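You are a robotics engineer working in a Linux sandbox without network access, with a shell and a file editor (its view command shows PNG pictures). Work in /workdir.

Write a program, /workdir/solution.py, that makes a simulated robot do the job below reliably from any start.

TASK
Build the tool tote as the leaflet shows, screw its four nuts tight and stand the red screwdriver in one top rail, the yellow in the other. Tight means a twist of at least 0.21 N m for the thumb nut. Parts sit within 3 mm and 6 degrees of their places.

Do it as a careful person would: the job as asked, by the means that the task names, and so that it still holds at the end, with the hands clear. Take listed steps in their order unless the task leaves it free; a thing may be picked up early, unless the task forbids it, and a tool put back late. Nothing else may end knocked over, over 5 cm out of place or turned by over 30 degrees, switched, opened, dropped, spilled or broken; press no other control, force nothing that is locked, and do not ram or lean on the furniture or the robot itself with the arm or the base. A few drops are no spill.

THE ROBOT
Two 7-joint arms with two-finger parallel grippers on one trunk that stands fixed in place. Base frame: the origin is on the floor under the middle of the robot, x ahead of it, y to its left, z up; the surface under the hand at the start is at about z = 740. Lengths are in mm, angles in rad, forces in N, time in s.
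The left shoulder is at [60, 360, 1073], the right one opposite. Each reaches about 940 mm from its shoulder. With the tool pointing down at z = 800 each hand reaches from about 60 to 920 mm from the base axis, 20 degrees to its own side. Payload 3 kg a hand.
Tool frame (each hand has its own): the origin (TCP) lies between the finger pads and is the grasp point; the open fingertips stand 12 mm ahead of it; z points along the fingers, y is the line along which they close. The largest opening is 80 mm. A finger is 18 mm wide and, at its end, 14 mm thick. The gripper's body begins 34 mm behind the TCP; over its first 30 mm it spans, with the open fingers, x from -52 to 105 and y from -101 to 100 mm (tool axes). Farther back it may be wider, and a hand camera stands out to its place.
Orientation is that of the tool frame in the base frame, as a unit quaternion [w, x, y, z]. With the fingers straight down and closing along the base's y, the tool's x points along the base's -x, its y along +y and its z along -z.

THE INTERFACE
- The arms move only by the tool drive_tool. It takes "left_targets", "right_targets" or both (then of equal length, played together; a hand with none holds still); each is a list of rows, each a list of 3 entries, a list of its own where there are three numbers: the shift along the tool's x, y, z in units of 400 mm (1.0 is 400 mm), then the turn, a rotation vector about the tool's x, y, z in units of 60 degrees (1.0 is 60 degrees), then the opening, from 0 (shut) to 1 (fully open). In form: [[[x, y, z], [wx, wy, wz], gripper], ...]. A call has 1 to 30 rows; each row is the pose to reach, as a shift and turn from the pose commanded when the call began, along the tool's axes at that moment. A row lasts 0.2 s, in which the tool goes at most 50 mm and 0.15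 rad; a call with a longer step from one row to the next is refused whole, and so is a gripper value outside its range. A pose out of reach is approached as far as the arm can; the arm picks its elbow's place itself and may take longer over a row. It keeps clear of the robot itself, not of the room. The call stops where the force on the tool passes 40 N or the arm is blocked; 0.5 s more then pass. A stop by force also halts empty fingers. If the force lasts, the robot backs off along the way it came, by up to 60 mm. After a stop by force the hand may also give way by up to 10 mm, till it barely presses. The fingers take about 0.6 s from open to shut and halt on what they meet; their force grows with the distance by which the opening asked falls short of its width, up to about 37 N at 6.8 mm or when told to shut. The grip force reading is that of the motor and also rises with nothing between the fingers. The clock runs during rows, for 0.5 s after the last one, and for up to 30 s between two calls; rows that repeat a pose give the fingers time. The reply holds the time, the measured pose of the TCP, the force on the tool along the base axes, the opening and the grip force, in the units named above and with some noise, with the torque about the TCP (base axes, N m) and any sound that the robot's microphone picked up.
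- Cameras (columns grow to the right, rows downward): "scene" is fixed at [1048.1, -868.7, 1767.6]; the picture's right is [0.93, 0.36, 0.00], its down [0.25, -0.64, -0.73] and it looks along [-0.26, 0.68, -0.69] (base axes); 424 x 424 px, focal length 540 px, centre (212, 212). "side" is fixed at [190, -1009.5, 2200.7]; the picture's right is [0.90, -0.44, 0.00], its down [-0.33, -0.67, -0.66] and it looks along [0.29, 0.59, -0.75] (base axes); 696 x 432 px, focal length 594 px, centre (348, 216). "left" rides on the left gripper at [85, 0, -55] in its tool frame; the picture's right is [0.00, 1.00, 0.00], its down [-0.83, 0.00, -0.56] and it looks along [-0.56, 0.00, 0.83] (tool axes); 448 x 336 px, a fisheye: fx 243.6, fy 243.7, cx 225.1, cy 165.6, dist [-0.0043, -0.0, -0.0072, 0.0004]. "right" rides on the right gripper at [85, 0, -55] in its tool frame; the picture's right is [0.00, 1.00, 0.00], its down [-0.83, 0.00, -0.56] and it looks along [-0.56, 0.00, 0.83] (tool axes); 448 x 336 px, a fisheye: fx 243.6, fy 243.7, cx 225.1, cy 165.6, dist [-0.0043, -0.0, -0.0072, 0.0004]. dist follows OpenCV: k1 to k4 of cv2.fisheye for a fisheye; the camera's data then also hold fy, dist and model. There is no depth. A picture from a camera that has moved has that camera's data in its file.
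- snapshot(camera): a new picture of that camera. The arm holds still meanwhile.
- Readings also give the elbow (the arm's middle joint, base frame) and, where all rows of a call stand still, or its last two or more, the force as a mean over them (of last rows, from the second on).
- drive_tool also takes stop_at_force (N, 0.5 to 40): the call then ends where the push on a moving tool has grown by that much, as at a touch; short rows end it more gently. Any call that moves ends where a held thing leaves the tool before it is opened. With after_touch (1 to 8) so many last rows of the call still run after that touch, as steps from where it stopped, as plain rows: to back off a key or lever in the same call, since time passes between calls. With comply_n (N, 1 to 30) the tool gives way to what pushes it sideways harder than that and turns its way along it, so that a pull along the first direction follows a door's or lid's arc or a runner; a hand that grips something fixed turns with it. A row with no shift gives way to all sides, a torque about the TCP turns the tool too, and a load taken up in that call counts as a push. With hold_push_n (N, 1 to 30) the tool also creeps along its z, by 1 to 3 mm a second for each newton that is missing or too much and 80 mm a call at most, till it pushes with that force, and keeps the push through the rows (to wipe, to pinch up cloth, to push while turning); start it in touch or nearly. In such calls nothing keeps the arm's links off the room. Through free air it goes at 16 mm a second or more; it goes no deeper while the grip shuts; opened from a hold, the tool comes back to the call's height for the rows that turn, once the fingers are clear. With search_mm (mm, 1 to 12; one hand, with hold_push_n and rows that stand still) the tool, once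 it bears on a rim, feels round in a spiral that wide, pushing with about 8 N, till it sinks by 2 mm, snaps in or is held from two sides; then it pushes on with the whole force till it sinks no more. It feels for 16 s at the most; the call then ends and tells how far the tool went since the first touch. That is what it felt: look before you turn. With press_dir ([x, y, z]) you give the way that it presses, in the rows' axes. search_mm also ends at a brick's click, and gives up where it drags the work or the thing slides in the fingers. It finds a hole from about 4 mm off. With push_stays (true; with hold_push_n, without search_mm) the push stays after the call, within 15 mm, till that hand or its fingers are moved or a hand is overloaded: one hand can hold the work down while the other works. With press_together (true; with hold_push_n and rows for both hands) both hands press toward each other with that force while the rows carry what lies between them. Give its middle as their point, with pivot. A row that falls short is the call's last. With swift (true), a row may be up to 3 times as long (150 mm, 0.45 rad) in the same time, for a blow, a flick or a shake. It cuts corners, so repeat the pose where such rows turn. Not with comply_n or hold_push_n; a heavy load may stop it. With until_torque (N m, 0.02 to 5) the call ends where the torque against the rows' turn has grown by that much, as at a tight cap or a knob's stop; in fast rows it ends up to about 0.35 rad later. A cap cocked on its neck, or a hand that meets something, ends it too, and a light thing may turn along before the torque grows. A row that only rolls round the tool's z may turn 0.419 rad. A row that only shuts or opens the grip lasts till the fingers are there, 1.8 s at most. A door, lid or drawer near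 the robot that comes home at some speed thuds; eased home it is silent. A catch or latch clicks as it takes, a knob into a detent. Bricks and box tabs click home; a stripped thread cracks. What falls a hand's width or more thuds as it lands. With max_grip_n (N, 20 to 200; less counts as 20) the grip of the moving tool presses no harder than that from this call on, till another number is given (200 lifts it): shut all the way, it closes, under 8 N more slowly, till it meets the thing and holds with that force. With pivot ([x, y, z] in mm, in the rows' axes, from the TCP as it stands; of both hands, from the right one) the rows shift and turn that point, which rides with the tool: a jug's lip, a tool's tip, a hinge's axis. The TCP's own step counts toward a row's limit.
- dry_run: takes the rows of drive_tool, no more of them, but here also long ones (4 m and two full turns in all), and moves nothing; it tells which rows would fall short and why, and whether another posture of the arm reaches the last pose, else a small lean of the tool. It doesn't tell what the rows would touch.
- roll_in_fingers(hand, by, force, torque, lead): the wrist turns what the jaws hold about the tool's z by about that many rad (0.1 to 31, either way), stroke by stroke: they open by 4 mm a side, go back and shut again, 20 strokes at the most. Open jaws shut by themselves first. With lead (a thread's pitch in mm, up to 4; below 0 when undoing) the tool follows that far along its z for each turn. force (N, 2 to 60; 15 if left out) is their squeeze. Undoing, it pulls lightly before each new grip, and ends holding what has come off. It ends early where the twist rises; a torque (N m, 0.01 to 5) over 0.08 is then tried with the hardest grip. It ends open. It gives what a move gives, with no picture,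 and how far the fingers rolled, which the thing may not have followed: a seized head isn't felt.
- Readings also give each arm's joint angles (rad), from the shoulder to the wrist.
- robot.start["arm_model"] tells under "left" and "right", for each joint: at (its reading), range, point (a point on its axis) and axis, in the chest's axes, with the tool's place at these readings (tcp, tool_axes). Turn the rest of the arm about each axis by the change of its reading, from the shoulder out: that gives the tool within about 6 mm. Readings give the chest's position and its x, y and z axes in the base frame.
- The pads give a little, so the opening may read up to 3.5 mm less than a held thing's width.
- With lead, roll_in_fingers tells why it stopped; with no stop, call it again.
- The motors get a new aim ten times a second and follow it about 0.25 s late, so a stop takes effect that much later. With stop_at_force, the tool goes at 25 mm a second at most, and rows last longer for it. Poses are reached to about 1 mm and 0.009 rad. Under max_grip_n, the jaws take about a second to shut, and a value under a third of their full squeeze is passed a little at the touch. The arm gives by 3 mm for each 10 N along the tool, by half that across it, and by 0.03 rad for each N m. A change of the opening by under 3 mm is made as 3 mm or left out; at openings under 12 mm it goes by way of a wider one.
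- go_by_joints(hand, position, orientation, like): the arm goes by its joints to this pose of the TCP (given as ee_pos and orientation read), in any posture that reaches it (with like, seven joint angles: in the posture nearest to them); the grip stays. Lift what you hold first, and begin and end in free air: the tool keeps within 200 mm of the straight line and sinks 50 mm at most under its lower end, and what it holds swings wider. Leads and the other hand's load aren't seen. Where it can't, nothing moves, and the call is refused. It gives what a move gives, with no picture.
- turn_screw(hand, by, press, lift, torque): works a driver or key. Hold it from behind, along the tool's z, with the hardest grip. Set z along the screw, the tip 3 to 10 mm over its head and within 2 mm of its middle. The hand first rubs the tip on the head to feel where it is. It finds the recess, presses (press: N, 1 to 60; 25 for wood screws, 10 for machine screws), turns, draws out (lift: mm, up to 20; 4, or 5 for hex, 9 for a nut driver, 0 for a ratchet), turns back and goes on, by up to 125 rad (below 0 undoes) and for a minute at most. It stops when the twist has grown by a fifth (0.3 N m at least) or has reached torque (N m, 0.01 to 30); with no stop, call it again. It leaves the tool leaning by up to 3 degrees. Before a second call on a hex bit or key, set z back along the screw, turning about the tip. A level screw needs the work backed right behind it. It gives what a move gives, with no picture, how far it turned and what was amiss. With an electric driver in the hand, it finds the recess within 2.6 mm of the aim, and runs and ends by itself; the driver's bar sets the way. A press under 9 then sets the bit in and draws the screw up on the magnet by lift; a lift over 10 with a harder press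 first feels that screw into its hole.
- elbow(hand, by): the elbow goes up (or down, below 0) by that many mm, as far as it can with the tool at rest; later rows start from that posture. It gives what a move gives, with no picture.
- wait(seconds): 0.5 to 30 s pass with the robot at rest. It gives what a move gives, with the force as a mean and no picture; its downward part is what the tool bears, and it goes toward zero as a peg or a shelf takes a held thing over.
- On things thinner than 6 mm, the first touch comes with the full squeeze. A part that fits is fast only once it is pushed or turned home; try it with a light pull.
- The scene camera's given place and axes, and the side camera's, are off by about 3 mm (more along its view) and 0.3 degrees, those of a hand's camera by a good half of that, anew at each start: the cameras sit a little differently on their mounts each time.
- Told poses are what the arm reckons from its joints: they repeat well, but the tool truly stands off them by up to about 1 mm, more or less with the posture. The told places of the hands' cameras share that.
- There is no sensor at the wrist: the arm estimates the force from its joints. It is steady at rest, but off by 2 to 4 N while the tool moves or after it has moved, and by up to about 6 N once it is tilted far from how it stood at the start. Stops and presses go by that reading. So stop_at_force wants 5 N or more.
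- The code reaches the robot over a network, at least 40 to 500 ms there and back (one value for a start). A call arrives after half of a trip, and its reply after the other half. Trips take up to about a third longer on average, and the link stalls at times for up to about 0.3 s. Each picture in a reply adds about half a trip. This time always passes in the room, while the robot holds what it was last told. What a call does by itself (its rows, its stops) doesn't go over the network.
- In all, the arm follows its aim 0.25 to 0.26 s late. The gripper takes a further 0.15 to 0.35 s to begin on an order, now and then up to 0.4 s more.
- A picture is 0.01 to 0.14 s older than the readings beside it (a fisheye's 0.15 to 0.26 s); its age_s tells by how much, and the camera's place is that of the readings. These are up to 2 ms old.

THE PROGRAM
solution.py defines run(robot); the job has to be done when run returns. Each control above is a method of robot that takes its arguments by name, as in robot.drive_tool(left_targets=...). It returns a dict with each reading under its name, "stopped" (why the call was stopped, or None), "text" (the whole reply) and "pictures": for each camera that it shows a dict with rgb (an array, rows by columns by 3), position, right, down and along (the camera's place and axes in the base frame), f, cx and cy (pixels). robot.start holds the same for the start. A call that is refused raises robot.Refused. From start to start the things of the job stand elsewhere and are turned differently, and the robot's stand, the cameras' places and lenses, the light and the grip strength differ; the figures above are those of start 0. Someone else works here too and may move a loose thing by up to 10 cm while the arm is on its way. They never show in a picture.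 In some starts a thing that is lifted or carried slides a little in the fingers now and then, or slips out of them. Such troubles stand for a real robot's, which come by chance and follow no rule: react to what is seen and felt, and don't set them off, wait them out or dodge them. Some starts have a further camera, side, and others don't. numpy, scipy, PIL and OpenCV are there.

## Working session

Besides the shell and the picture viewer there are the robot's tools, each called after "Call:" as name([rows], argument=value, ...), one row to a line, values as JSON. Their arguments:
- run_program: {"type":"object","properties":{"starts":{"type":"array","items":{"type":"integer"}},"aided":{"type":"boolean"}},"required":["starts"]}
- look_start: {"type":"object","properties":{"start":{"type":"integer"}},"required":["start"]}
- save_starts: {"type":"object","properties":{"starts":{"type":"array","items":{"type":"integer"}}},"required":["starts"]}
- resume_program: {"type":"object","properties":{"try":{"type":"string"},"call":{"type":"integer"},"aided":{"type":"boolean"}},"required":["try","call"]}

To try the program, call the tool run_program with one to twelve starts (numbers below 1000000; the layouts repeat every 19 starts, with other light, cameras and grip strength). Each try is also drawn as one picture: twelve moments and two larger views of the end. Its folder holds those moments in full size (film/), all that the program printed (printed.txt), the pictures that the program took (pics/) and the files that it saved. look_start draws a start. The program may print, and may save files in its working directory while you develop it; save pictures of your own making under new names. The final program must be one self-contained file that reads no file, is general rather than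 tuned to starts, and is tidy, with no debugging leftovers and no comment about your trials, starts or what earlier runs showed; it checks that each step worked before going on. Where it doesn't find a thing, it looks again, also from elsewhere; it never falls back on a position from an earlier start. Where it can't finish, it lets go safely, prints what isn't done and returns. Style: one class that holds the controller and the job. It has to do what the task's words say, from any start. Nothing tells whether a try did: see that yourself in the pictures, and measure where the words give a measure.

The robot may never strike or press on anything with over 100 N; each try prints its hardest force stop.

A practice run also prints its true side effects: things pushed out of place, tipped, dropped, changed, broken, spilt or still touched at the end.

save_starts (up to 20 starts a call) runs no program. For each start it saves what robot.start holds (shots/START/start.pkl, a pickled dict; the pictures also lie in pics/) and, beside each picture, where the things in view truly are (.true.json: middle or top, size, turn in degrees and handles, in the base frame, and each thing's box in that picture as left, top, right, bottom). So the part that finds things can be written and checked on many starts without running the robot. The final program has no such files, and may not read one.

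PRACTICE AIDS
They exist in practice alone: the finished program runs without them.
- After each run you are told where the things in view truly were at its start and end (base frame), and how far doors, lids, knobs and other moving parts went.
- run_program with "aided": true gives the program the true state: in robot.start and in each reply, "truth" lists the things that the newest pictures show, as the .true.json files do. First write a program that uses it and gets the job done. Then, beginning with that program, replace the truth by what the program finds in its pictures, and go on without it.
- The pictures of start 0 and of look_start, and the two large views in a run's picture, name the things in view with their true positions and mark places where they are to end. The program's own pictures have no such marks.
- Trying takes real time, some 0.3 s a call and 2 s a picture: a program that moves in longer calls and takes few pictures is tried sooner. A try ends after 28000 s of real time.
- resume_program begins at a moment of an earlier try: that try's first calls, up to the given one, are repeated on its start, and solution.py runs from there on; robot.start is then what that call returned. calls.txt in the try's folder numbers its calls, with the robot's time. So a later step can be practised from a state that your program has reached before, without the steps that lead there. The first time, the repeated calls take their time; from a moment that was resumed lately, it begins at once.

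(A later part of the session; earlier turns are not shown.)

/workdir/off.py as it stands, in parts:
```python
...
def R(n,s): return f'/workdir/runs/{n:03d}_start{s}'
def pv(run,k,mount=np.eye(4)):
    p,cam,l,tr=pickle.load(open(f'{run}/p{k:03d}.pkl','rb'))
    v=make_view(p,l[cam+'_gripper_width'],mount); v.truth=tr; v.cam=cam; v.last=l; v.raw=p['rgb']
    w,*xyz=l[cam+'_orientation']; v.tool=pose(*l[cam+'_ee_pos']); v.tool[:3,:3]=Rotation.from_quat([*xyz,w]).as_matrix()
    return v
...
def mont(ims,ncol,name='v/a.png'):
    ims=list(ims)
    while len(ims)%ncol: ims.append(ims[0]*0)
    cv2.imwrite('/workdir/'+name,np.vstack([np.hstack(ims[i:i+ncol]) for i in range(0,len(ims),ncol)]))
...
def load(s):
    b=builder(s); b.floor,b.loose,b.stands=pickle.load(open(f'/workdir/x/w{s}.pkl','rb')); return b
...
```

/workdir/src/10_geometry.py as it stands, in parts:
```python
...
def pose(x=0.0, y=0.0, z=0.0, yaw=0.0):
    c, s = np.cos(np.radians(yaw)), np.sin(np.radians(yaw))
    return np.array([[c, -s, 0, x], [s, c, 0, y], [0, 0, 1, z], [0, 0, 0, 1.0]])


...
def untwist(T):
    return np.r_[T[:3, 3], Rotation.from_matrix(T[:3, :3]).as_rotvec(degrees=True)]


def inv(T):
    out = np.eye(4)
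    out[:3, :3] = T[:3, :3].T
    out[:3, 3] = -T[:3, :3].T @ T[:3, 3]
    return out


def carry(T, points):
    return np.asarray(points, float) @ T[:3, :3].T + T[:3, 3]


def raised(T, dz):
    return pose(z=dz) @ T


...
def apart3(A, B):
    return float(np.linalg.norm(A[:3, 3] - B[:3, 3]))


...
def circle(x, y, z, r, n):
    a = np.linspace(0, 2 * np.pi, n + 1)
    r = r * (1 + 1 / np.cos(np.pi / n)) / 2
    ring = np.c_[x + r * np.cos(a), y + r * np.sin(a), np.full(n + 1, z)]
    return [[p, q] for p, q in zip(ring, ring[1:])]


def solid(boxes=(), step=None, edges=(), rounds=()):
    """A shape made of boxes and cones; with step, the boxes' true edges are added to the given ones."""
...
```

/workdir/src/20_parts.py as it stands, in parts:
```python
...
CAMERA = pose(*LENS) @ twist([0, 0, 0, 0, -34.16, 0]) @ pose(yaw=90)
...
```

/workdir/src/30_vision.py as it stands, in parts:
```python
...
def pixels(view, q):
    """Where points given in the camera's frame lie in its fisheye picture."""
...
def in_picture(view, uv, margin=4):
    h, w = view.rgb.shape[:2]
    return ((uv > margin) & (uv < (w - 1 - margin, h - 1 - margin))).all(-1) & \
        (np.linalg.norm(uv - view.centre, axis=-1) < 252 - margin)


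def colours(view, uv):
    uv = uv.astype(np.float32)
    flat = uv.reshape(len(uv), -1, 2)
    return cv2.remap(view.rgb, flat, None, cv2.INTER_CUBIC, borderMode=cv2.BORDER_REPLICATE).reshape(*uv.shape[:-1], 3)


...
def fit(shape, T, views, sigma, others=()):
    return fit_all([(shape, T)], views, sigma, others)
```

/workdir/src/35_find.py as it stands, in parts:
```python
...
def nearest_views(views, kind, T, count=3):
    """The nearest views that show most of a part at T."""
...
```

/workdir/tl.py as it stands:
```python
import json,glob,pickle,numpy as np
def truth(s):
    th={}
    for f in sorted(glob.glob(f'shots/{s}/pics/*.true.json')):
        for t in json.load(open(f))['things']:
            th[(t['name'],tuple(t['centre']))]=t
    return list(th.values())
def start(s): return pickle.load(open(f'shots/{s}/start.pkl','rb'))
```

```bash
cd /workdir; python off.py 16 3 1.6 3 0 1 2 3 4 9; sed -n '121,200p' runs/016_start3/log.txt | cut -c1-200
```

```text
  #536 t=993.1 drive r [5] p=[652.8, -129.0, 901.2] F=[0.6, -0.2, -0.8] T=[0.02, 0.13, 0.1] w=38.9 g=0.0  stops so far: 1, the hardest at 40 N
  #537 pic 10 right
tote right [-0.03 -1.16 -0.04 -0.06 -0.14 -0.49] 0.69 [0.11 0.1  0.13 0.06 0.05 0.03]
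== ck1 call 537 t=993.1 built 14 cpu 13
  #538 t=997.4 drive r [15] p=[864.4, -393.2, 966.3] F=[2.2, -0.3, -0.4] T=[-0.02, 0.28, 0.19] w=47.8 g=0.1  stops so far: 1, the hardest at 40 N
  #539 pic 11 right
sight red [ 3.24  0.64  0.07 -0.2   0.13  0.  ] 0.54 [0.61 0.55 0.3  0.3  0.33 0.  ]
  #540 t=999.2 drive r [5] p=[877.7, -386.0, 901.8] F=[0.7, -1.1, 0.2] T=[0.01, 0.23, 0.18] w=47.8 g=0.1  stops so far: 1, the hardest at 40 N
  #541 pic 12 right
sight red [ 0.24 -0.23  0.15 -0.38  0.57  0.  ] 0.54 [0.61 0.46 0.26 0.28 0.4  0.  ]
  #542 t=1000.2 drive r [1] p=[880.6, -385.6, 885.7] F=[1.2, 1.2, 0.0] T=[-0.22, 0.25, 0.07] w=47.8 g=0.1  stops so far: 1, the hardest at 40 N
  #543 t=1003.3 drive r [12, 8] p=[884.5, -383.4, 858.1] F=[1.0, -0.5, 0.6] T=[0.08, 0.11, 0.19] w=47.8 g=0.0  stops so far: 1, the hardest at 40 N
  #544 t=1004.7 drive r [2] p=[884.5, -383.4, 858.2] F=[1.0, -0.7, 0.6] T=[0.07, 0.09, 0.18] w=25.9 g=43.3  stops so far: 1, the hardest at 40 N
  #545 t=1006.3 drive r [5] p=[884.5, -383.6, 908.5] F=[1.6, -0.5, -1.7] T=[-0.04, 0.16, 0.15] w=25.9 g=44.1  stops so far: 1, the hardest at 40 N
  #546 t=1011.0 drive r [20] p=[623.1, 59.7, 1047.7] F=[2.2, -0.8, -0.5] T=[0.12, 0.32, 0.02] w=25.9 g=44.2  stops so far: 1, the hardest at 40 N
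  #547 t=1012.8 drive r [6] p=[605.3, 89.0, 982.9] F=[1.9, 0.2, -0.6] T=[-0.16, 0.24, 0.29] w=25.9 g=44.1  stops so far: 1, the hardest at 40 N
  #548 t=1018.0 drive l [20] p=[723.5, 280.7, 965.0] F=[-1.4, 1.2, -1.3] T=[-0.09, -0.16, 0.12] w=79.9 g=0.1  stops so far: 1, the hardest at 40 N
  #549 t=1019.8 drive l [6] p=[770.0, 249.4, 951.8] F=[-0.9, 0.4, 0.3] T=[0.08, -0.18, 0.14] w=79.9 g=0.0  stops so far: 1, the hardest at 40 N
  #550 pic 13 right
tote right [ 0.4  -0.99 -0.93 -0.06 -0.51 -0.64] 0.77 [0.13 0.11 0.14 0.08 0.07 0.04]
  #551 pic 14 left
tote left [ 0.81  1.78 -1.18  0.03  0.    0.14] 0.82 [0.16 0.22 0.12 0.09 0.05 0.06]
held red [ 1.49  0.3  -3.69  0.44  0.66 -0.  ] 0.76 [0.22 0.13 0.25 0.13 0.2  0.4 ]
miss 4.77 28.2
  #552 t=1021.9 drive r [1] p=[608.2, 87.7, 982.4] F=[1.2, 0.3, -1.5] T=[-0.06, 0.19, 0.15] w=25.9 g=43.7  stops so far: 1, the hardest at 40 N
  #553 t=1023.2 drive r [3] p=[608.3, 87.5, 954.1] F=[2.4, 0.2, 0.3] T=[0.06, 0.33, 0.17] w=25.9 g=43.8  stops so far: 1, the hardest at 40 N
  #554 pic 15 right
tote right [-0.06  0.03  0.27  0.1  -0.15  0.04] 0.72 [0.11 0.12 0.14 0.09 0.06 0.04]
  #555 pic 16 left
tote left [ 0.8   1.7  -1.57 -0.08  0.16  0.11] 0.79 [0.16 0.22 0.13 0.09 0.05 0.06]
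held red [-0.36 -0.29 -0.78 -0.22 -0.35 -0.  ] 0.84 [0.18 0.13 0.21 0.13 0.18 0.4 ]
miss 0.94 0.4
  #556 t=1025.5 drive r [2] p=[608.2, 88.1, 954.0] F=[2.5, 0.2, 0.1] T=[0.05, 0.33, 0.14] w=25.9 g=43.4  stops so far: 1, the hardest at 40 N
  #557 t=1026.5 drive r [2] p=[608.4, 88.0, 953.9] F=[2.5, 0.5, 0.0] T=[0.02, 0.3, 0.16] w=25.9 g=43.9  stops so far: 1, the hardest at 40 N
  #558 t=1030.9 drive r [19, 7] p=[608.7, 87.4, 891.0] F=[0.4, 0.2, 1.6] T=[0.05, 0.13, 0.04] w=25.9 g=43.9 stopped in row 19 (right hand): the force on the tool changed by as much as was asked; the c
height red 0 -0.7
  #559 t=1032.3 drive r [2] p=[608.7, 87.4, 891.0] F=[0.3, 0.2, 1.3] T=[0.03, 0.13, 0.03] w=38.1 g=0.1  stops so far: 1, the hardest at 40 N
  #560 t=1034.1 drive r [6] p=[602.6, 93.8, 934.8] F=[0.4, -0.8, 0.0] T=[0.13, 0.07, 0.13] w=38.1 g=0.0  stops so far: 1, the hardest at 40 N
  #561 pic 17 right
tote right [-0.03 -0.11 -0.09 -0.03  0.19 -0.05] 0.68 [0.1  0.09 0.1  0.05 0.05 0.04]
  #562 pic 18 left
tote left [ 0.8   1.84 -1.47 -0.03  0.07  0.18] 0.78 [0.16 0.22 0.13 0.09 0.05 0.06]
seated red [-0.21  0.05 -1.44  0.18  0.02 -0.  ] 0.74 [0.43 0.36 0.15 0.21 0.26 0.  ]
== ck2 call 562 t=1034.1 built 18 cpu 16
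  #563 t=1040.0 drive l [20] p=[478.6, 448.6, 1036.6] F=[-2.0, 1.8, -1.2] T=[-0.06, -0.36, 0.05] w=79.9 g=0.0  stops so far: 1, the hardest at 40 N
  #564 t=1041.4 drive l [4] p=[432.7, 480.3, 1050.5] F=[-0.8, -0.1, -1.7] T=[0.07, -0.34, -0.01] w=79.9 g=0.1  stops so far: 1, the hardest at 40 N
  #565 t=1046.1 drive r [18] p=[865.2, -298.7, 966.3] F=[2.1, 0.7, 0.5] T=[-0.12, 0.3, 0.17] w=48.1 g=0.1  stops so far: 1, the hardest at 40 N
  #566 pic 19 right
sight yellow [ 3.73  1.35  0.03  0.57 -0.17  0.  ] 0.56 [0.67 0.5  0.3  0.26 0.36 0.  ]
  #567 t=1047.9 drive r [5] p=[879.9, -299.1, 902.3] F=[1.7, 0.6, -0.5] T=[-0.05, 0.26, 0.26] w=48.1 g=0.0  stops so far: 1, the hardest at 40 N
  #568 pic 20 right
sight yellow [ 0.05  0.61  0.05  0.38  0.59 -0.  ] 0.44 [0.57 0.38 0.29 0.2  0.39 0.  ]
  #569 t=1048.9 drive r [1] p=[883.2, -297.6, 885.8] F=[1.8, -1.0, 0.6] T=[0.09, 0.38, 0.25] w=48.1 g=0.0  stops so far: 1, the hardest at 40 N
  #570 t=1051.9 drive r [12, 8] p=[889.1, -295.3, 857.5] F=[1.2, -1.5, -0.2] T=[0.14, 0.23, 0.32] w=48.1 g=0.1  stops so far: 1, the hardest at 40 N
  #571 t=1053.8 drive r [2] p=[889.1, -295.3, 857.5] F=[1.1, -1.5, -0.3] T=[0.13, 0.25, 0.32] w=26.2 g=43.9  stops so far: 1, the hardest at 40 N
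  #572 t=1055.4 drive r [5] p=[889.7, -295.1, 908.0] F=[1.2, 0.2, -0.3] T=[-0.04, 0.22, 0.2] w=26.2 g=43.7  stops so far: 1, the hardest at 40 N
  #573 t=1060.0 drive r [20] p=[698.8, -85.9, 980.6] F=[0.1, -1.1, -1.1] T=[0.04, 0.19, 0.26] w=26.2 g=44.0  stops so far: 1, the hardest at 40 N
  #574 t=1060.8 drive r [1] p=[698.8, -85.9, 980.6] F=[0.1, -1.0, -1.1] T=[0.03, 0.19, 0.25] w=26.2 g=43.8  stops so far: 1, the hardest at 40 N
  #575 t=1065.3 drive l [17] p=[498.4, 28.9, 949.7] F=[-1.5, 0.9, -2.2] T=[-0.04, -0.35, 0.19] w=79.9 g=0.0  stops so far: 1, the hardest at 40 N
  #576 pic 21 right
tote right [-1.16 -0.43  0.94 -0.21  0.31  0.19] 0.75 [0.1  0.1  0.13 0.07 0.06 0.04]
  #577 pic 22 left
tote left [ 2.44  3.26 -2.84  0.13 -0.17 -0.22] 0.76 [0.1  0.11 0.09 0.06 0.04 0.03]
held yellow [ 0.84 -0.34 -4.2  -0.18  1.02 -0.  ] 0.76 [0.27 0.13 0.22 0.14 0.28 0.4 ]
miss 2.52 26.5
  #578 t=1067.4 drive r [1] p=[698.5, -84.9, 979.9] F=[1.2, -1.7, -0.1] T=[0.11, 0.3, 0.13] w=26.2 g=43.8  stops so far: 1, the hardest at 40 N
  #579 t=1068.6 drive r [3] p=[698.9, -85.4, 953.5] F=[1.8, -1.5, 1.4] T=[0.12, 0.26, 0.22] w=26.2 g=44.0  stops so far: 1, the hardest at 40 N
  #580 t=1069.6 drive r [2] p=[698.9, -85.4, 954.2] F=[2.3, -1.6, 1.3] T=[0.12, 0.37, 0.18] w=26.2 g=44.4  stops so far: 1, the hardest at 40 N
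  #581 t=1070.6 drive r [2] p=[698.0, -85.6, 954.1] F=[2.5, -1.5, 1.1] T=[0.12, 0.44, 0.18] w=26.2 g=44.0  stops so far: 1, the hardest at 40 N
  #582 pic 23 right
tote right [ 0.3   0.11  0.11 -0.06  0.05 -0.08] 0.73 [0.1  0.12 0.13 0.09 0.05 0.04]
  #583 pic 24 left
tote left [ 2.04  3.15 -2.97  0.2  -0.19 -0.15] 0.76 [0.1  0.11 0.09 0.06 0.04 0.03]
held yellow [ 0.19  0.05  0.04 -0.12 -0.61  0.01] 0.83 [0.22 0.13 0.2  0.14 0.24 0.4 ]
miss 1.37 -0.2
  #584 t=1072.8 drive r [2] p=[697.7, -84.7, 953.8] F=[2.4, -1.5, 0.8] T=[0.14, 0.47, 0.19] w=26.2 g=43.9  stops so far: 1, the hardest at 40 N
  #585 t=1073.8 drive r [2] p=[698.0, -85.7, 953.9] F=[2.2, -1.4, 0.8] T=[0.15, 0.45, 0.17] w=26.2 g=43.3  stops so far: 1, the hardest at 40 N
  #586 t=1074.8 drive r [2] p=[699.1, -85.5, 954.7] F=[1.8, -1.1, 0.5] T=[0.11, 0.38, 0.18] w=26.2 g=44.2  stops so far: 1, the hardest at 40 N
  #587 t=1075.8 drive r [2] p=[698.3, -85.1, 954.5] F=[1.9, -1.1, 0.5] T=[0.07, 0.36, 0.17] w=26.2 g=43.8  stops so far: 1, the hardest at 40 N
  #588 t=1080.2 drive r [19, 7] p=[698.6, -85.3, 890.2] F=[-1.1, -2.3, 4.4] T=[-0.09, 0.21, 0.28] w=26.2 g=44.1  stops so far: 1, the hardest at 40 N
```

View /workdir/v/a.png

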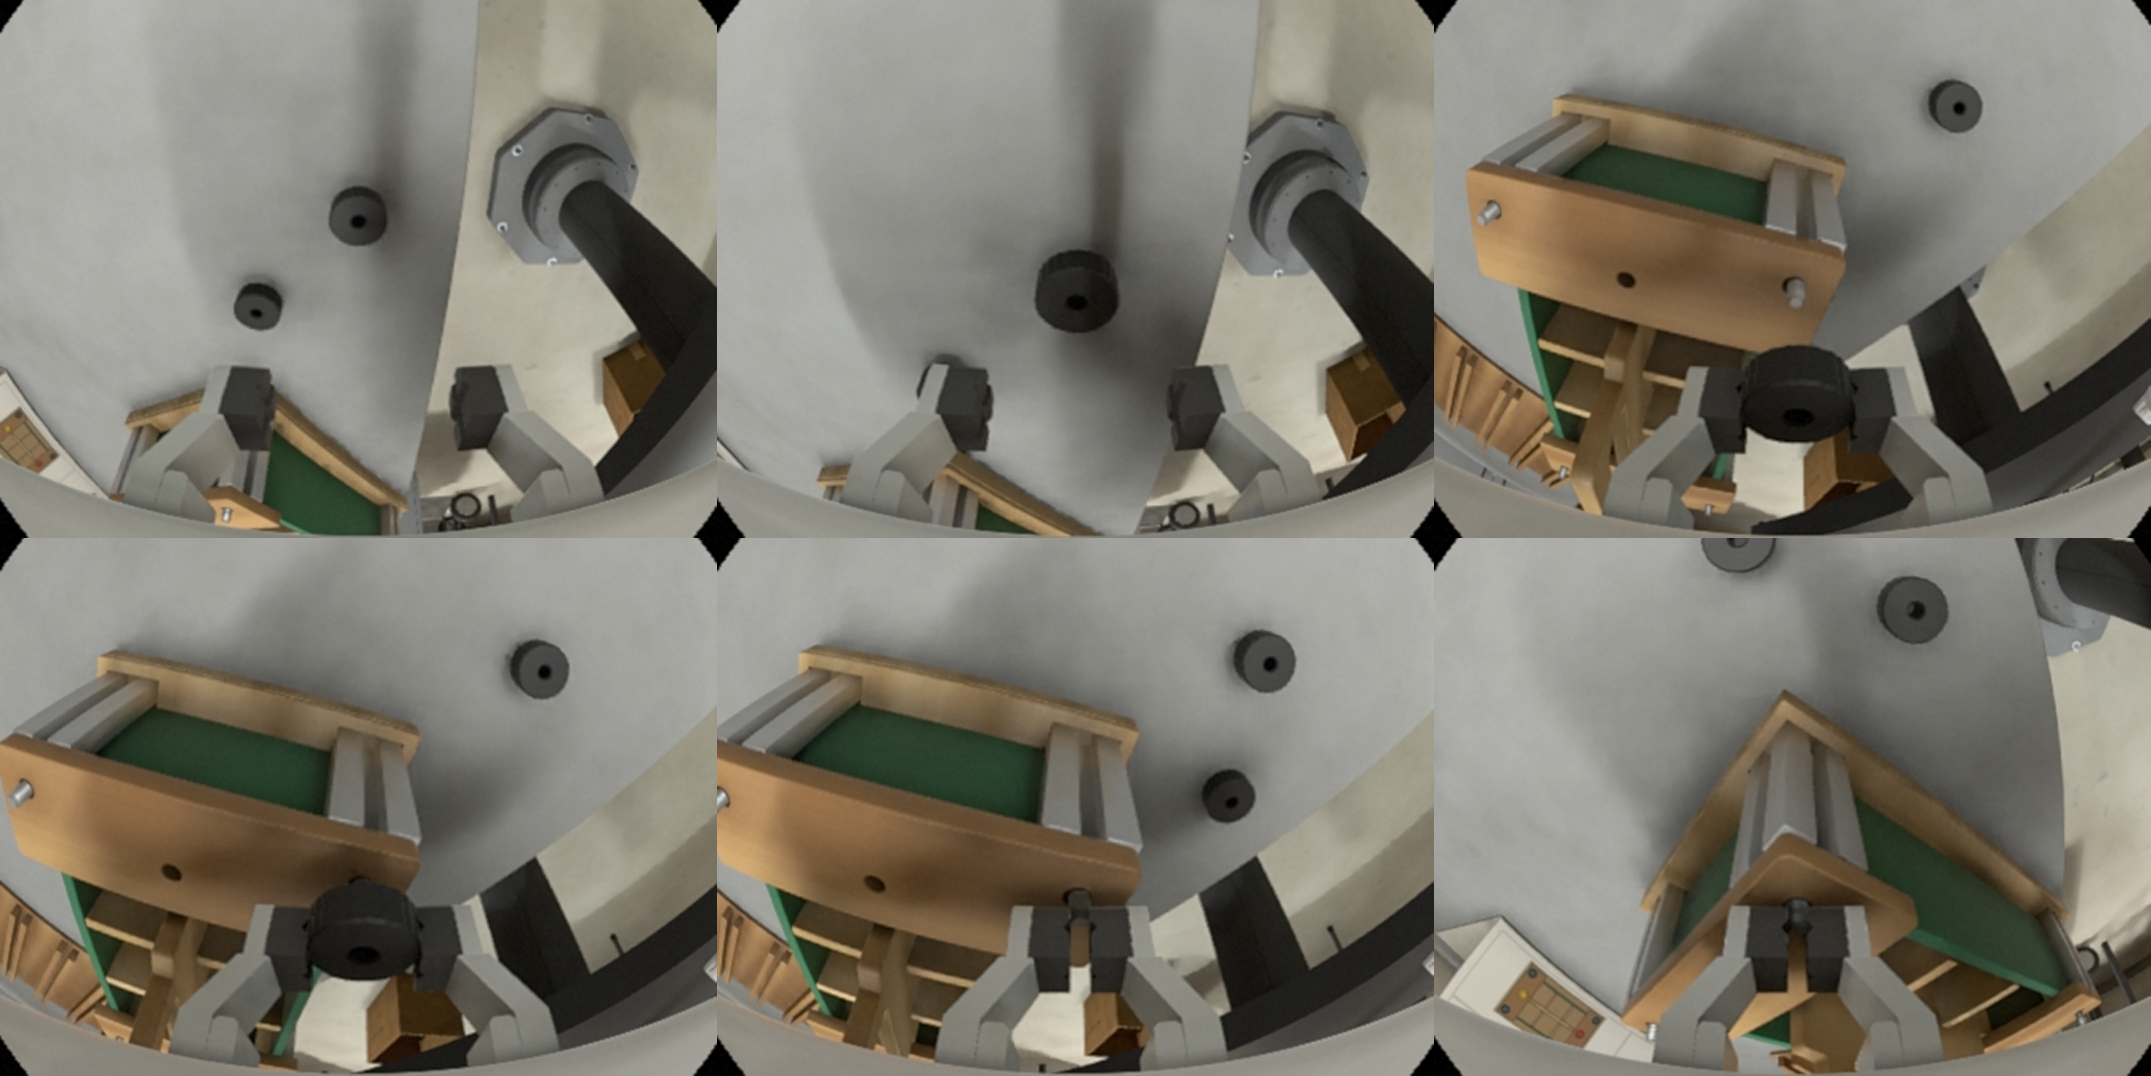

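```bash
cd /workdir; cat > t.py <<'E'
from off import *
def crop(k,cx,cy,r=45,sc=8,run=R(16,3),g=.5):
    v=pv(run,k); im=v.raw[max(0,cy-r):cy+r,max(0,cx-r):cx+r,::-1]
    im=(255*(im/255.)**g).astype(np.uint8)
    return cv2.resize(im,(2*r*sc,2*r*sc),interpolation=cv2.INTER_CUBIC)
mont([crop(0,224,135),crop(1,224,182),crop(2,226,245),crop(3,226,252),crop(9,300,45),crop(4,226,240)],3)
E
python t.py
```

```text
(no output)
```

View /workdir/v/a.png

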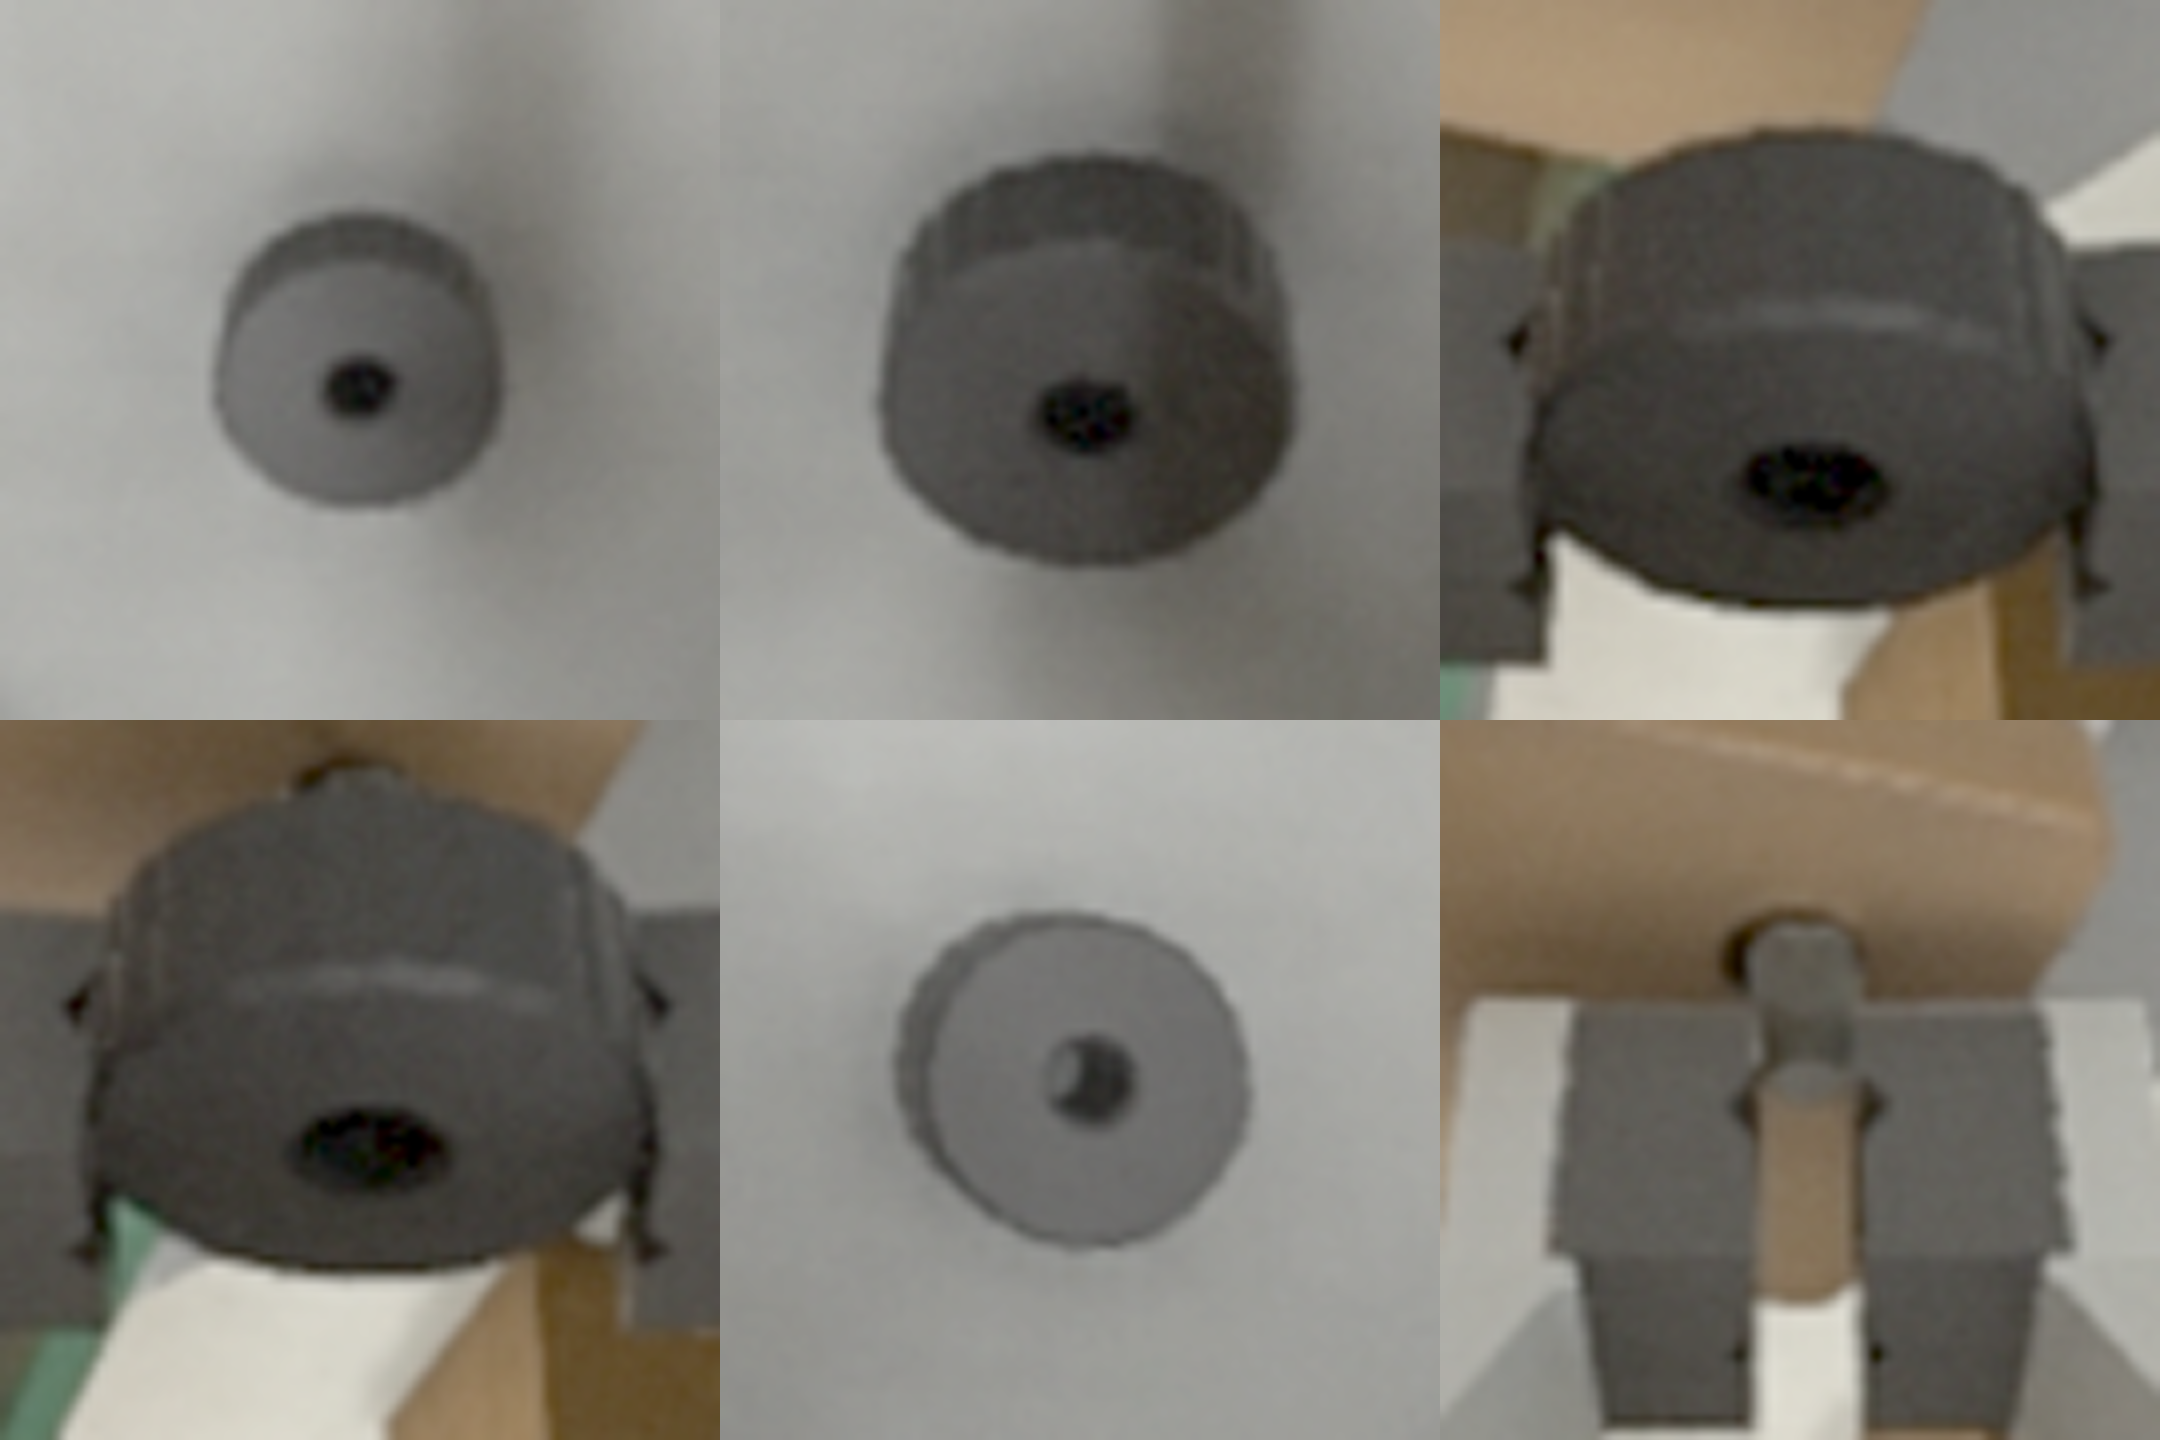

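```bash
cd /workdir; cat ba.py | head -60; cat > t.py <<'E'
from off import *
n,d=pickle.load(open(R(16,3)+'/ck00.pkl','rb'))
M=d['mount']['right']; print(untwist(M), d['bias'])
nuts=[p for p in d['loose'] if p.kind=='nut']
for p in nuts: print(untwist(p.pose))
def nut(Rr,H,hole,ch=0):
    rims = circle(0, 0, H, Rr-ch, 20) + circle(0, 0, 0, Rr-ch, 20) + circle(0, 0, H, hole, 8)
    return solid(edges=rims, rounds=[(0, 0, 0, H, Rr, Rr)])
vs={k:pv(R(16,3),k,M) for k in range(11)}
for k,v in vs.items(): v.tool=v.told@inv(CAMERA)
T0=pose(569.6,-278,740)
for Rr in (13,13.5,14,14.5):
  for H in (12,13,14,15,16):
    s=nut(Rr,H,3.2)
    T,q,sp=fit(s,T0,[vs[0],vs[1]],(3,3,.01,0,0,0))
    a=[fit(s,T,[vs[k]],(1,1,.01,0,0,0)) for k in (0,1)]
    print(Rr,H,untwist(T)[:3],round(q,2),[(untwist(x[0])[:2]-T[:2,3],round(x[1],2)) for x in a])
E
python t.py
```

```text
from off import *
from scipy.optimize import least_squares
def measure(v,shape,A,screens):
    """edge midpoints (model), measured image points, normals, weights"""
    e=seen_edges(v,shape,A,screens)
    if not len(e): return None
    run=pixels(v,carry(A,e[:,:1]+(e[:,1:]-e[:,:1])*np.linspace(.15,.85,5)[:,None]))
    n=unit(run[:,-1]-run[:,0])[:,::-1]*(1,-1); off=np.arange(-7,8)/2
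    prof=colours(v,run[:,:,None]+off[:,None]*n[:,None,None]).mean(1)
    st=np.linalg.norm(prof[:,2:]-prof[:,:-2],axis=2)/np.sqrt(prof.mean((1,2))+20)[:,None]
    l,m,r=st[:,:-2],st[:,1:-1],st[:,2:]
    o=np.arange(-5,6)/2+.25*(l-r)/np.minimum(l+r-2*m,-1e-6); pk=np.where((m>=l)&(m>r),m,0)
    i=np.arange(len(e)),np.argmax(pk*np.exp(-np.minimum((o/2)**2,50)),1)
    o,pk=o[i],pk[i]; k=(pk>.4)&(abs(o)<1.6)
    return e.mean(1)[k],(run[:,2]+o[:,None]*n)[k],n[k],np.sqrt(pk**2/(pk**2+1))[k]
def ba(shape,obs,stops,fixed=(),sym=(1,1,0),pose_sigma=(9,9,9,2,2,2)):
    """obs: (view, A in camera frame, screens). stops: 3 lists of nominal coordinates"""
    M=[measure(v,shape,A,s) for v,A,s in obs]; idx=[(a,i) for a in range(3) for i in range(len(stops[a])) if (a,stops[a][i]) not in fixed]
    obs=[o for o,m in zip(obs,M) if m is not None and len(m[0])>8]; M=[m for m in M if m is not None and len(m[0])>8]
    def warp(P,d):
        P=P.copy(); D=[np.zeros(len(s)) for s in stops]
        for (a,i),x in zip(idx,d): D[a][i]=x
        for a in range(3):
            P[:,a]+=np.interp(abs(P[:,a]),stops[a],D[a])*np.sign(P[:,a]) if sym[a] else np.interp(P[:,a],stops[a],D[a])
        return P
    def res(k,x,d):
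        P,u,n,w=M[k]; v,A,_=obs[k]
        return ((pixels(v,carry(A@twist(x),warp(P,d)))-u)*n).sum(1)
    nd=len(idx); d=np.zeros(nd); X=np.zeros((len(obs),6)); pr=np.diag(1/np.array(pose_sigma)**2.)
    for it in range(6):
        S=np.eye(nd)/4; g=d/4; keep=[]; allr=[]
        for k in range(len(obs)):
            r=res(k,X[k],d); w=M[k][3]**2/(1+(r/.5)**2)**2/.3**2; allr.append(r)
            Jx=np.array([(res(k,X[k]+.01*e,d)-r)*100 for e in np.eye(6)]).T; Jd=np.array([(res(k,X[k],d+.01*e)-r)*100 for e in np.eye(nd)]).T
            H=np.linalg.inv(Jx.T@(Jx*w[:,None])+pr); B=Jx.T@(Jd*w[:,None]); gx=Jx.T@(w*r)+pr@X[k]
            S+=Jd.T@(Jd*w[:,None])-B.T@H@B; g+=Jd.T@(w*r)-B.T@H@gx; keep.append((H,B,gx))
        dd=-np.linalg.solve(S,g); d+=dd
        for k,(H,B,gx) in enumerate(keep): X[k]-=H@(gx+B@dd)
    sd=np.sqrt(np.diag(np.linalg.inv(S))); allr=np.concatenate(allr)
    print('n',len(obs),len(allr),'median |r|',np.median(abs(allr)).round(3))
    print('  '.join(f"{'xyz'[a]}{stops[a][i]}->{stops[a][i]+x:.2f}({s:.2f})" for (a,i),x,s in zip(idx,d,sd)))
    return [o[1]@twist(x) for o,x in zip(obs,X)]
[-0.3   2.12  0.33 -0.05  0.01  0.01] {'left': array([ 1.34, -0.6 , -0.18]), 'right': array([ 0.06,  0.14, -0.07])}
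[ 756.88 -454.93  740.      0.      0.      0.  ]
[ 660.23 -434.77  740.      0.      0.      0.  ]
[ 627.93 -224.36  740.      0.      0.      0.  ]
[ 569.23 -284.08  740.      0.      0.      0.  ]
13 12 [ 571.57 -278.6   740.  ] 0.4 [(array([-1.41, -0.89]), 0.44), (array([0.19, 0.98]), 0.33)]
13 13 [ 571.48 -279.09  740.  ] 0.41 [(array([-1.21, -0.69]), 0.44), (array([0.22, 1.42]), 0.38)]
13 14 [ 571.38 -279.38  740.  ] 0.46 [(array([-0.12, -0.1 ]), 0.62), (array([0.17, 1.18]), 0.44)]
13 15 [ 571.12 -279.72  740.  ] 0.49 [(array([-0.1 , -0.11]), 0.61), (array([0.29, 0.7 ]), 0.39)]
13 16 [ 571.16 -280.34  740.  ] 0.47 [(array([-0.2 , -0.03]), 0.58), (array([-1.18,  0.93]), 0.32)]
13.5 12 [ 571.09 -278.5   740.  ] 0.46 [(array([-0.08, -0.21]), 0.61), (array([0.21, 1.24]), 0.43)]
13.5 13 [ 570.93 -278.98  740.  ] 0.47 [(array([-0.15, -0.08]), 0.65), (array([0.2, 1.4]), 0.46)]
13.5 14 [ 570.87 -279.32  740.  ] 0.52 [(array([-0.27, -0.11]), 0.7), (array([0.17, 0.99]), 0.42)]
13.5 15 [ 570.78 -279.77  740.  ] 0.54 [(array([-0.3, -0.2]), 0.68), (array([-0.56,  0.84]), 0.4)]
13.5 16 [ 570.66 -280.44  740.  ] 0.52 [(array([-0.25, -0.11]), 0.65), (array([0.07, 0.23]), 0.51)]
14 12 [ 570.48 -278.45  740.  ] 0.54 [(array([-0.4 , -0.15]), 0.82), (array([0.32, 1.37]), 0.53)]
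14 13 [ 570.43 -278.68  740.  ] 0.58 [(array([-0.24, -0.19]), 0.86), (array([-0.07,  1.2 ]), 0.58)]
14 14 [ 570.34 -279.1   740.  ] 0.69 [(array([-0.13, -0.19]), 0.84), (array([0.13, 0.58]), 0.53)]
14 15 [ 570.25 -279.73  740.  ] 0.69 [(array([-0.03, -0.16]), 0.71), (array([0. , 0.1]), 0.7)]
14 16 [ 570.24 -280.52  740.  ] 0.67 [(array([-0.05, -0.39]), 0.62), (array([-0.  , -0.01]), 0.67)]
14.5 12 [ 570.25 -277.43  740.  ] 0.63 [(array([ 0.01, -0.69]), 0.73), (array([-0.01,  0.31]), 0.83)]
14.5 13 [ 570.23 -278.13  740.  ] 0.64 [(array([ 0.02, -0.09]), 0.66), (array([-0.01,  0.07]), 0.65)]
14.5 14 [ 570.2  -278.74  740.  ] 0.68 [(array([0.03, 0.47]), 0.61), (array([-0.07, -0.14]), 0.67)]
14.5 15 [ 570.57 -279.81  740.  ] 0.46 [(array([-0.26,  0.78]), 0.52), (array([ 0.02, -0.  ]), 0.49)]
14.5 16 [ 570.69 -280.64  740.  ] 0.42 [(array([-0.09,  0.72]), 0.41), (array([ 0.02, -0.02]), 0.46)]
```

```bash
cd /workdir; cat > t.py <<'E'
from off import *
from scipy.spatial import ConvexHull
n,d=pickle.load(open(R(16,3)+'/ck00.pkl','rb'))
M=d['mount']['right']
vs={k:pv(R(16,3),k,M) for k in range(11)}
for k,v in vs.items(): v.tool=v.told@inv(CAMERA)
def rad(v,c,a,r0,r1):
    rs=np.arange(r0,r1,.1); u=c+rs[:,None]*[np.cos(a),np.sin(a)]
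    p=colours(v,u[:,None])[:,0].mean(1); p=np.sqrt(p.clip(0)); g=np.convolve(np.gradient(p),np.ones(7),'same')[5:-5]
    return rs[5:-5][np.argmax(g)],g.max()
def hull(v,T,Rr,H,c):
    a=np.linspace(0,2*np.pi,90)
    P=np.concatenate([np.c_[r*np.cos(a),r*np.sin(a),z+0*a] for r,z in((Rr-c,0),(Rr,c),(Rr,H-c),(Rr-c,H))])
    return pixels(v,carry(inv(v.pose)@T,P))
def support(U,c,angs):
    h=ConvexHull(U); E=h.equations; D=np.c_[np.cos(angs),np.sin(angs)]
    t=-(E[:,:2]@c+E[:,2])[None]/(D@E[:,:2].T+1e-12); t[t<0]=1e9; return t.min(1)
obs=[]
angs=np.linspace(0,2*np.pi,48,endpoint=False)
for i,xy,ks in((0,(570.3,-278.5),(0,1)),(1,(628,-224),(0,)),(1,(628,-224),(2,3,4,9,10))):
  for k in ks:
    v=vs[k]; T=pose(*xy,740)
    T,q,_=fit(solid(edges=circle(0,0,14,14,20)+circle(0,0,0,14,20),rounds=[(0,0,0,14,14,14)]),T,[v],(5,5,.01,0,0,0))
    U=hull(v,T,14,14,.5); c=(U.max(0)+U.min(0))/2; s=support(U,c,angs)
    m=np.array([rad(v,c,a,r-3,r+3) for a,r in zip(angs,s)])
    ch=pixels(v,carry(inv(v.pose)@T,[0,0,14])); sh=np.array([rad(v,ch,a,.2,8) for a in angs])
    hp=ch+sh[:,:1]*np.c_[np.cos(angs),np.sin(angs)]
    print(k,untwist(T)[:2],round(q,2),c,np.std(m[:,0]-s))
    if q>.5: obs.append((v,T,c,m[:,0],hp))
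def res(x):
    out=[]
    for j,(v,T,c,m,hp) in enumerate(obs):
        T=T@pose(*x[4+2*j:6+2*j]); out+=list(support(hull(v,T,*x[:3]),c,angs)-m)
        a=np.linspace(0,2*np.pi,60); U=pixels(v,carry(inv(v.pose)@T,np.c_[x[3]*np.cos(a),x[3]*np.sin(a),x[1]+0*a])); cc=U.mean(0)
        dd=hp-cc; out+=list(.3*(support(U,cc,np.arctan2(dd[:,1],dd[:,0]))-np.hypot(*dd.T)))
    return np.array(out)
r=least_squares(res,np.r_[14,14,.7,3,np.zeros(2*len(obs))],loss='soft_l1',f_scale=.2); print(r.x[:4],np.median(abs(r.fun)))
for j,o in enumerate(obs): print(o[1][:2,3]+r.x[4+2*j:6+2*j])
E
python t.py
```

```text
0 [ 570.17 -279.24] 0.89 [223.47 134.65] 0.4324058584118388
1 [ 570.5  -278.43] 0.52 [224.02 180.55] 0.9121003691115123
0 [ 629.84 -221.33] 0.73 [161.13 190.21] 0.8411198718903767
2 [ 625.99 -225.82] 0.88 [325.53  66.09] 0.36996034885136175
3 [ 625.85 -225.66] 0.9 [336.67  81.68] 0.4370781696549027
4 [ 625.65 -225.99] 0.9 [341.78  76.65] 0.624329501456475
9 [ 629.1  -224.56] 0.8 [190.07   0.48] 1.264621086751127
10 [ 629.02 -224.69] 0.98 [197.77   5.03] 1.2612755338236807
[14.2  11.54  0.51  3.17] 0.1890076457120476
[ 570.18 -278.41]
[ 570.29 -276.77]
[ 630.78 -218.91]
[ 625.51 -226.05]
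[ 624.94 -226.01]
[ 624.81 -226.33]
[ 629.31 -224.84]
[ 629.17 -225.22]
```

```bash
cd /workdir; cat >> t.py <<'E'
obs2=[(o,i) for o,i in zip(obs,(0,0,1,1,1,1)) ]
def res(x):
    out=[]
    for (v,T,c,m,hp),j in obs2:
        T=pose(*x[5+2*j:7+2*j],740+x[4]); out+=list(support(hull(v,T,*x[:3]),c,angs)-m)
        a=np.linspace(0,2*np.pi,60); U=pixels(v,carry(inv(v.pose)@T,np.c_[x[3]*np.cos(a),x[3]*np.sin(a),x[1]+0*a])); cc=U.mean(0)
        dd=hp-cc; out+=list(.3*(support(U,cc,np.arctan2(dd[:,1],dd[:,0]))-np.hypot(*dd.T)))
    return np.array(out)
r=least_squares(res,np.r_[14,12,.7,3,2,570.3,-278.4,627,-224],loss='soft_l1',f_scale=.2); print(r.x,np.median(abs(r.fun)))
print([np.median(abs(a)).round(2) for a in r.fun.reshape(-1,48)])
E
python t.py | tail -2; cat > w.py <<'E'
from off import *
# side views of nuts in the low survey pictures
import glob
ims=[]
for s in (3,13):
  n,d=pickle.load(open(R(15,s)+'/ck00.pkl','rb'))
  nuts=[p for p in d['loose'] if p.kind=='nut']
  c=[]
  for f in sorted(glob.glob(R(15,s)+'/p*.pkl'))[:140]:
    k=int(f[-7:-4]); p,cam,l,tr=pickle.load(open(f,'rb'))
    e=np.array(p['position'])
    for q in nuts:
        dv=q.pose[:3,3]-e; c.append((np.degrees(np.arcsin(-dv[2]/np.linalg.norm(dv)))+np.linalg.norm(dv)/8,k,q.pose[:3,3]))
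  cnt=0
  for sc,k,P in sorted(c,key=lambda c:c[0]):
    v=pv(R(15,s),k); u=pixels(v,carry(inv(v.pose),P+(0,0,8)))
    if in_picture(v,u,25) and u[1]<230:
        x,y=u.astype(int); ims.append(cv2.resize((255*(v.raw[y-22:y+22,x-22:x+22,::-1]/255)**.6).astype(np.uint8),(352,352),interpolation=cv2.INTER_CUBIC)); cnt+=1
        if cnt==5: break
mont(ims,5)
E
python w.py
```

```text
[  13.63   10.55    0.37    2.84    7.39  570.2  -281.93  628.35 -224.72] 0.12113241696625485
[np.float64(0.19), np.float64(0.09), np.float64(0.18), np.float64(0.1), np.float64(0.23), np.float64(0.18), np.float64(0.16), np.float64(0.07), np.float64(0.17), np.float64(0.07), np.float64(0.14), np.float64(0.08)]
```

View /workdir/v/a.png

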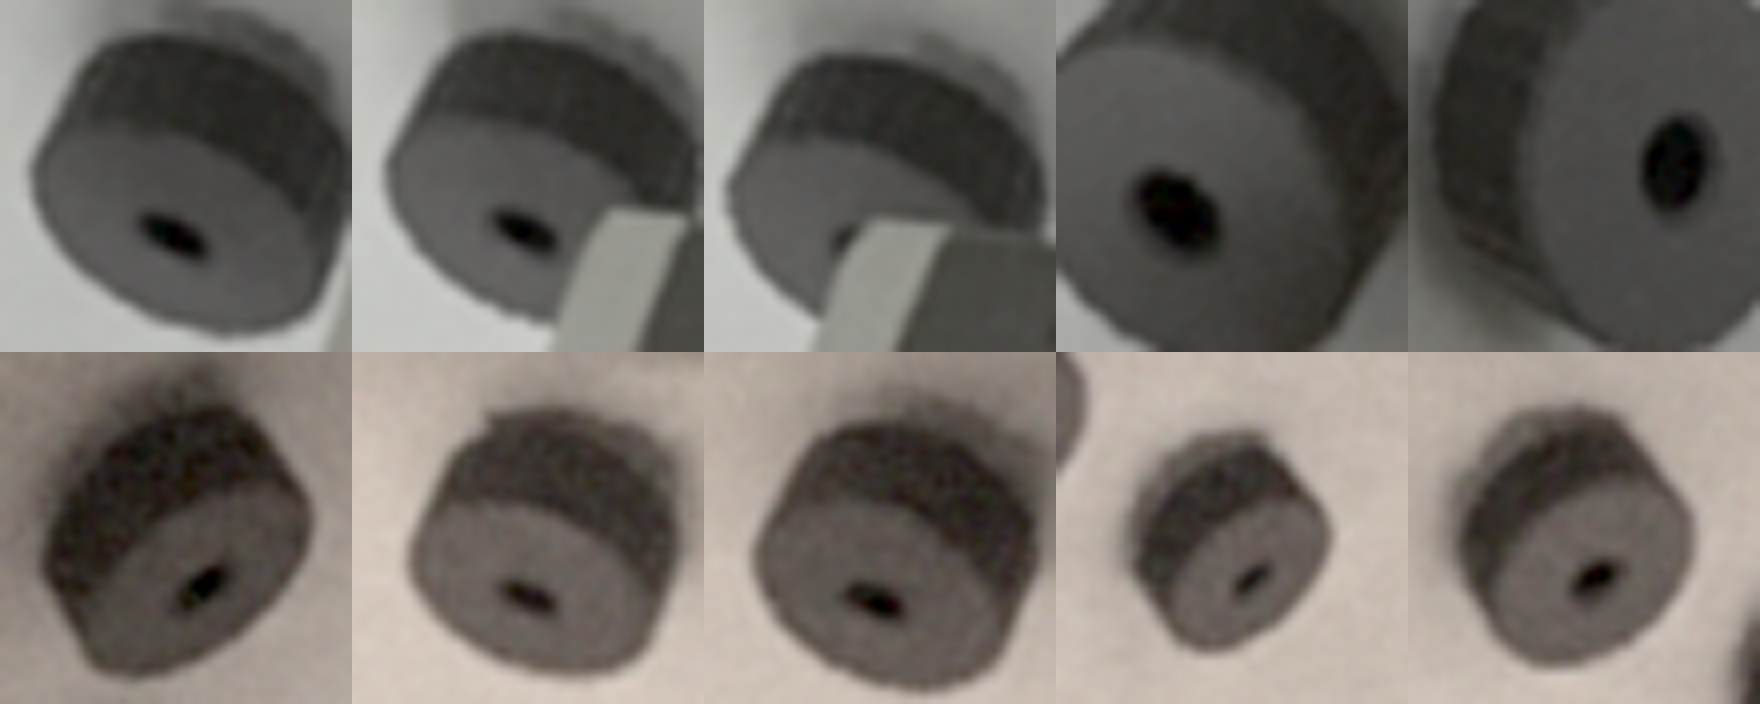

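```bash
cd /workdir; cat > w.py <<'E'
from off import *
from scipy.spatial import ConvexHull
import glob
def rad(v,c,a,r0,r1):
    rs=np.arange(r0,r1,.1); u=c+rs[:,None]*[np.cos(a),np.sin(a)]
    p=colours(v,u[:,None])[:,0].mean(1); g=np.convolve(np.gradient(p),np.ones(7),'same')[5:-5]
    return rs[5:-5][np.argmax(g)],g.max()
def hull(v,T,Rr,H,c):
    a=np.linspace(0,2*np.pi,60)
    P=np.concatenate([np.c_[r*np.cos(a),r*np.sin(a),z+0*a] for r,z in((Rr-c,0),(Rr,c),(Rr,H-c),(Rr-c,H))])
    return pixels(v,carry(inv(v.pose)@T,P))
def support(U,c,angs):
    h=ConvexHull(U); E=h.equations; D=np.c_[np.cos(angs),np.sin(angs)]
    t=-(E[:,:2]@c+E[:,2])[None]/(D@E[:,:2].T+1e-12); t[t<0]=1e9; return t.min(1)
angs=np.linspace(0,2*np.pi,32,endpoint=False)
S=solid(edges=circle(0,0,10.6,13.5,20)+circle(0,0,0,13.5,20)+circle(0,0,10.6,2.9,6),rounds=[(0,0,0,10.6,13.6,13.6)])
for s in (3,13):
  n,d=pickle.load(open(R(15,s)+'/ck00.pkl','rb'))
  nuts=[p for p in d['loose'] if p.kind=='nut']; obs=[]
  for k in range(45):
    cam=pickle.load(open(R(15,s)+f'/p{k:03d}.pkl','rb'))[1]
    if cam!='right': continue
    v=pv(R(15,s),k,d['mount'][cam]); v.tool=v.told@inv(CAMERA)
    for j,q in enumerate(nuts):
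        T=raised(q.pose,7.4)
        if apart3(T,v.pose)>260 or not nearest_views([v],'nut',T): continue
        T,qq,_=fit(S,T,[v],(4,4,.01,0,0,0))
        U=hull(v,T,13.6,10.6,.4); c=(U.max(0)+U.min(0))/2; sp=support(U,c,angs)
        if qq<.7 or not in_picture(v,U,8).all(): continue
        m=np.array([rad(v,c,a,r-2,r+2) for a,r in zip(angs,sp)])
        if np.std(m[:,0]-sp)<.5: obs.append((v,j,c,m[:,0]))
  def res(x): return np.concatenate([support(hull(v,pose(*x[3+2*j:5+2*j],740+x[2]),x[0],x[1],.5),c,angs)-m for v,j,c,m in obs])
  r=least_squares(res,np.r_[13.6,10.6,7.4,np.ravel([q.pose[:2,3] for q in nuts])],loss='soft_l1',f_scale=.2); print(len(obs),r.x[:3],r.x[3:]-np.ravel([q.pose[:2,3] for q in nuts]),np.median(abs(r.fun)))
E
python w.py
```

```text
7 [13.76 11.36  5.31] [-0.43  7.1  -1.42  1.42 -0.5  -0.99  0.21  1.71] 0.21248779828562014
4 [13.81 10.84  5.41] [-0.19  1.55 -0.64  1.34 -0.21 -1.38  0.    0.  ] 0.23980720199238093
```

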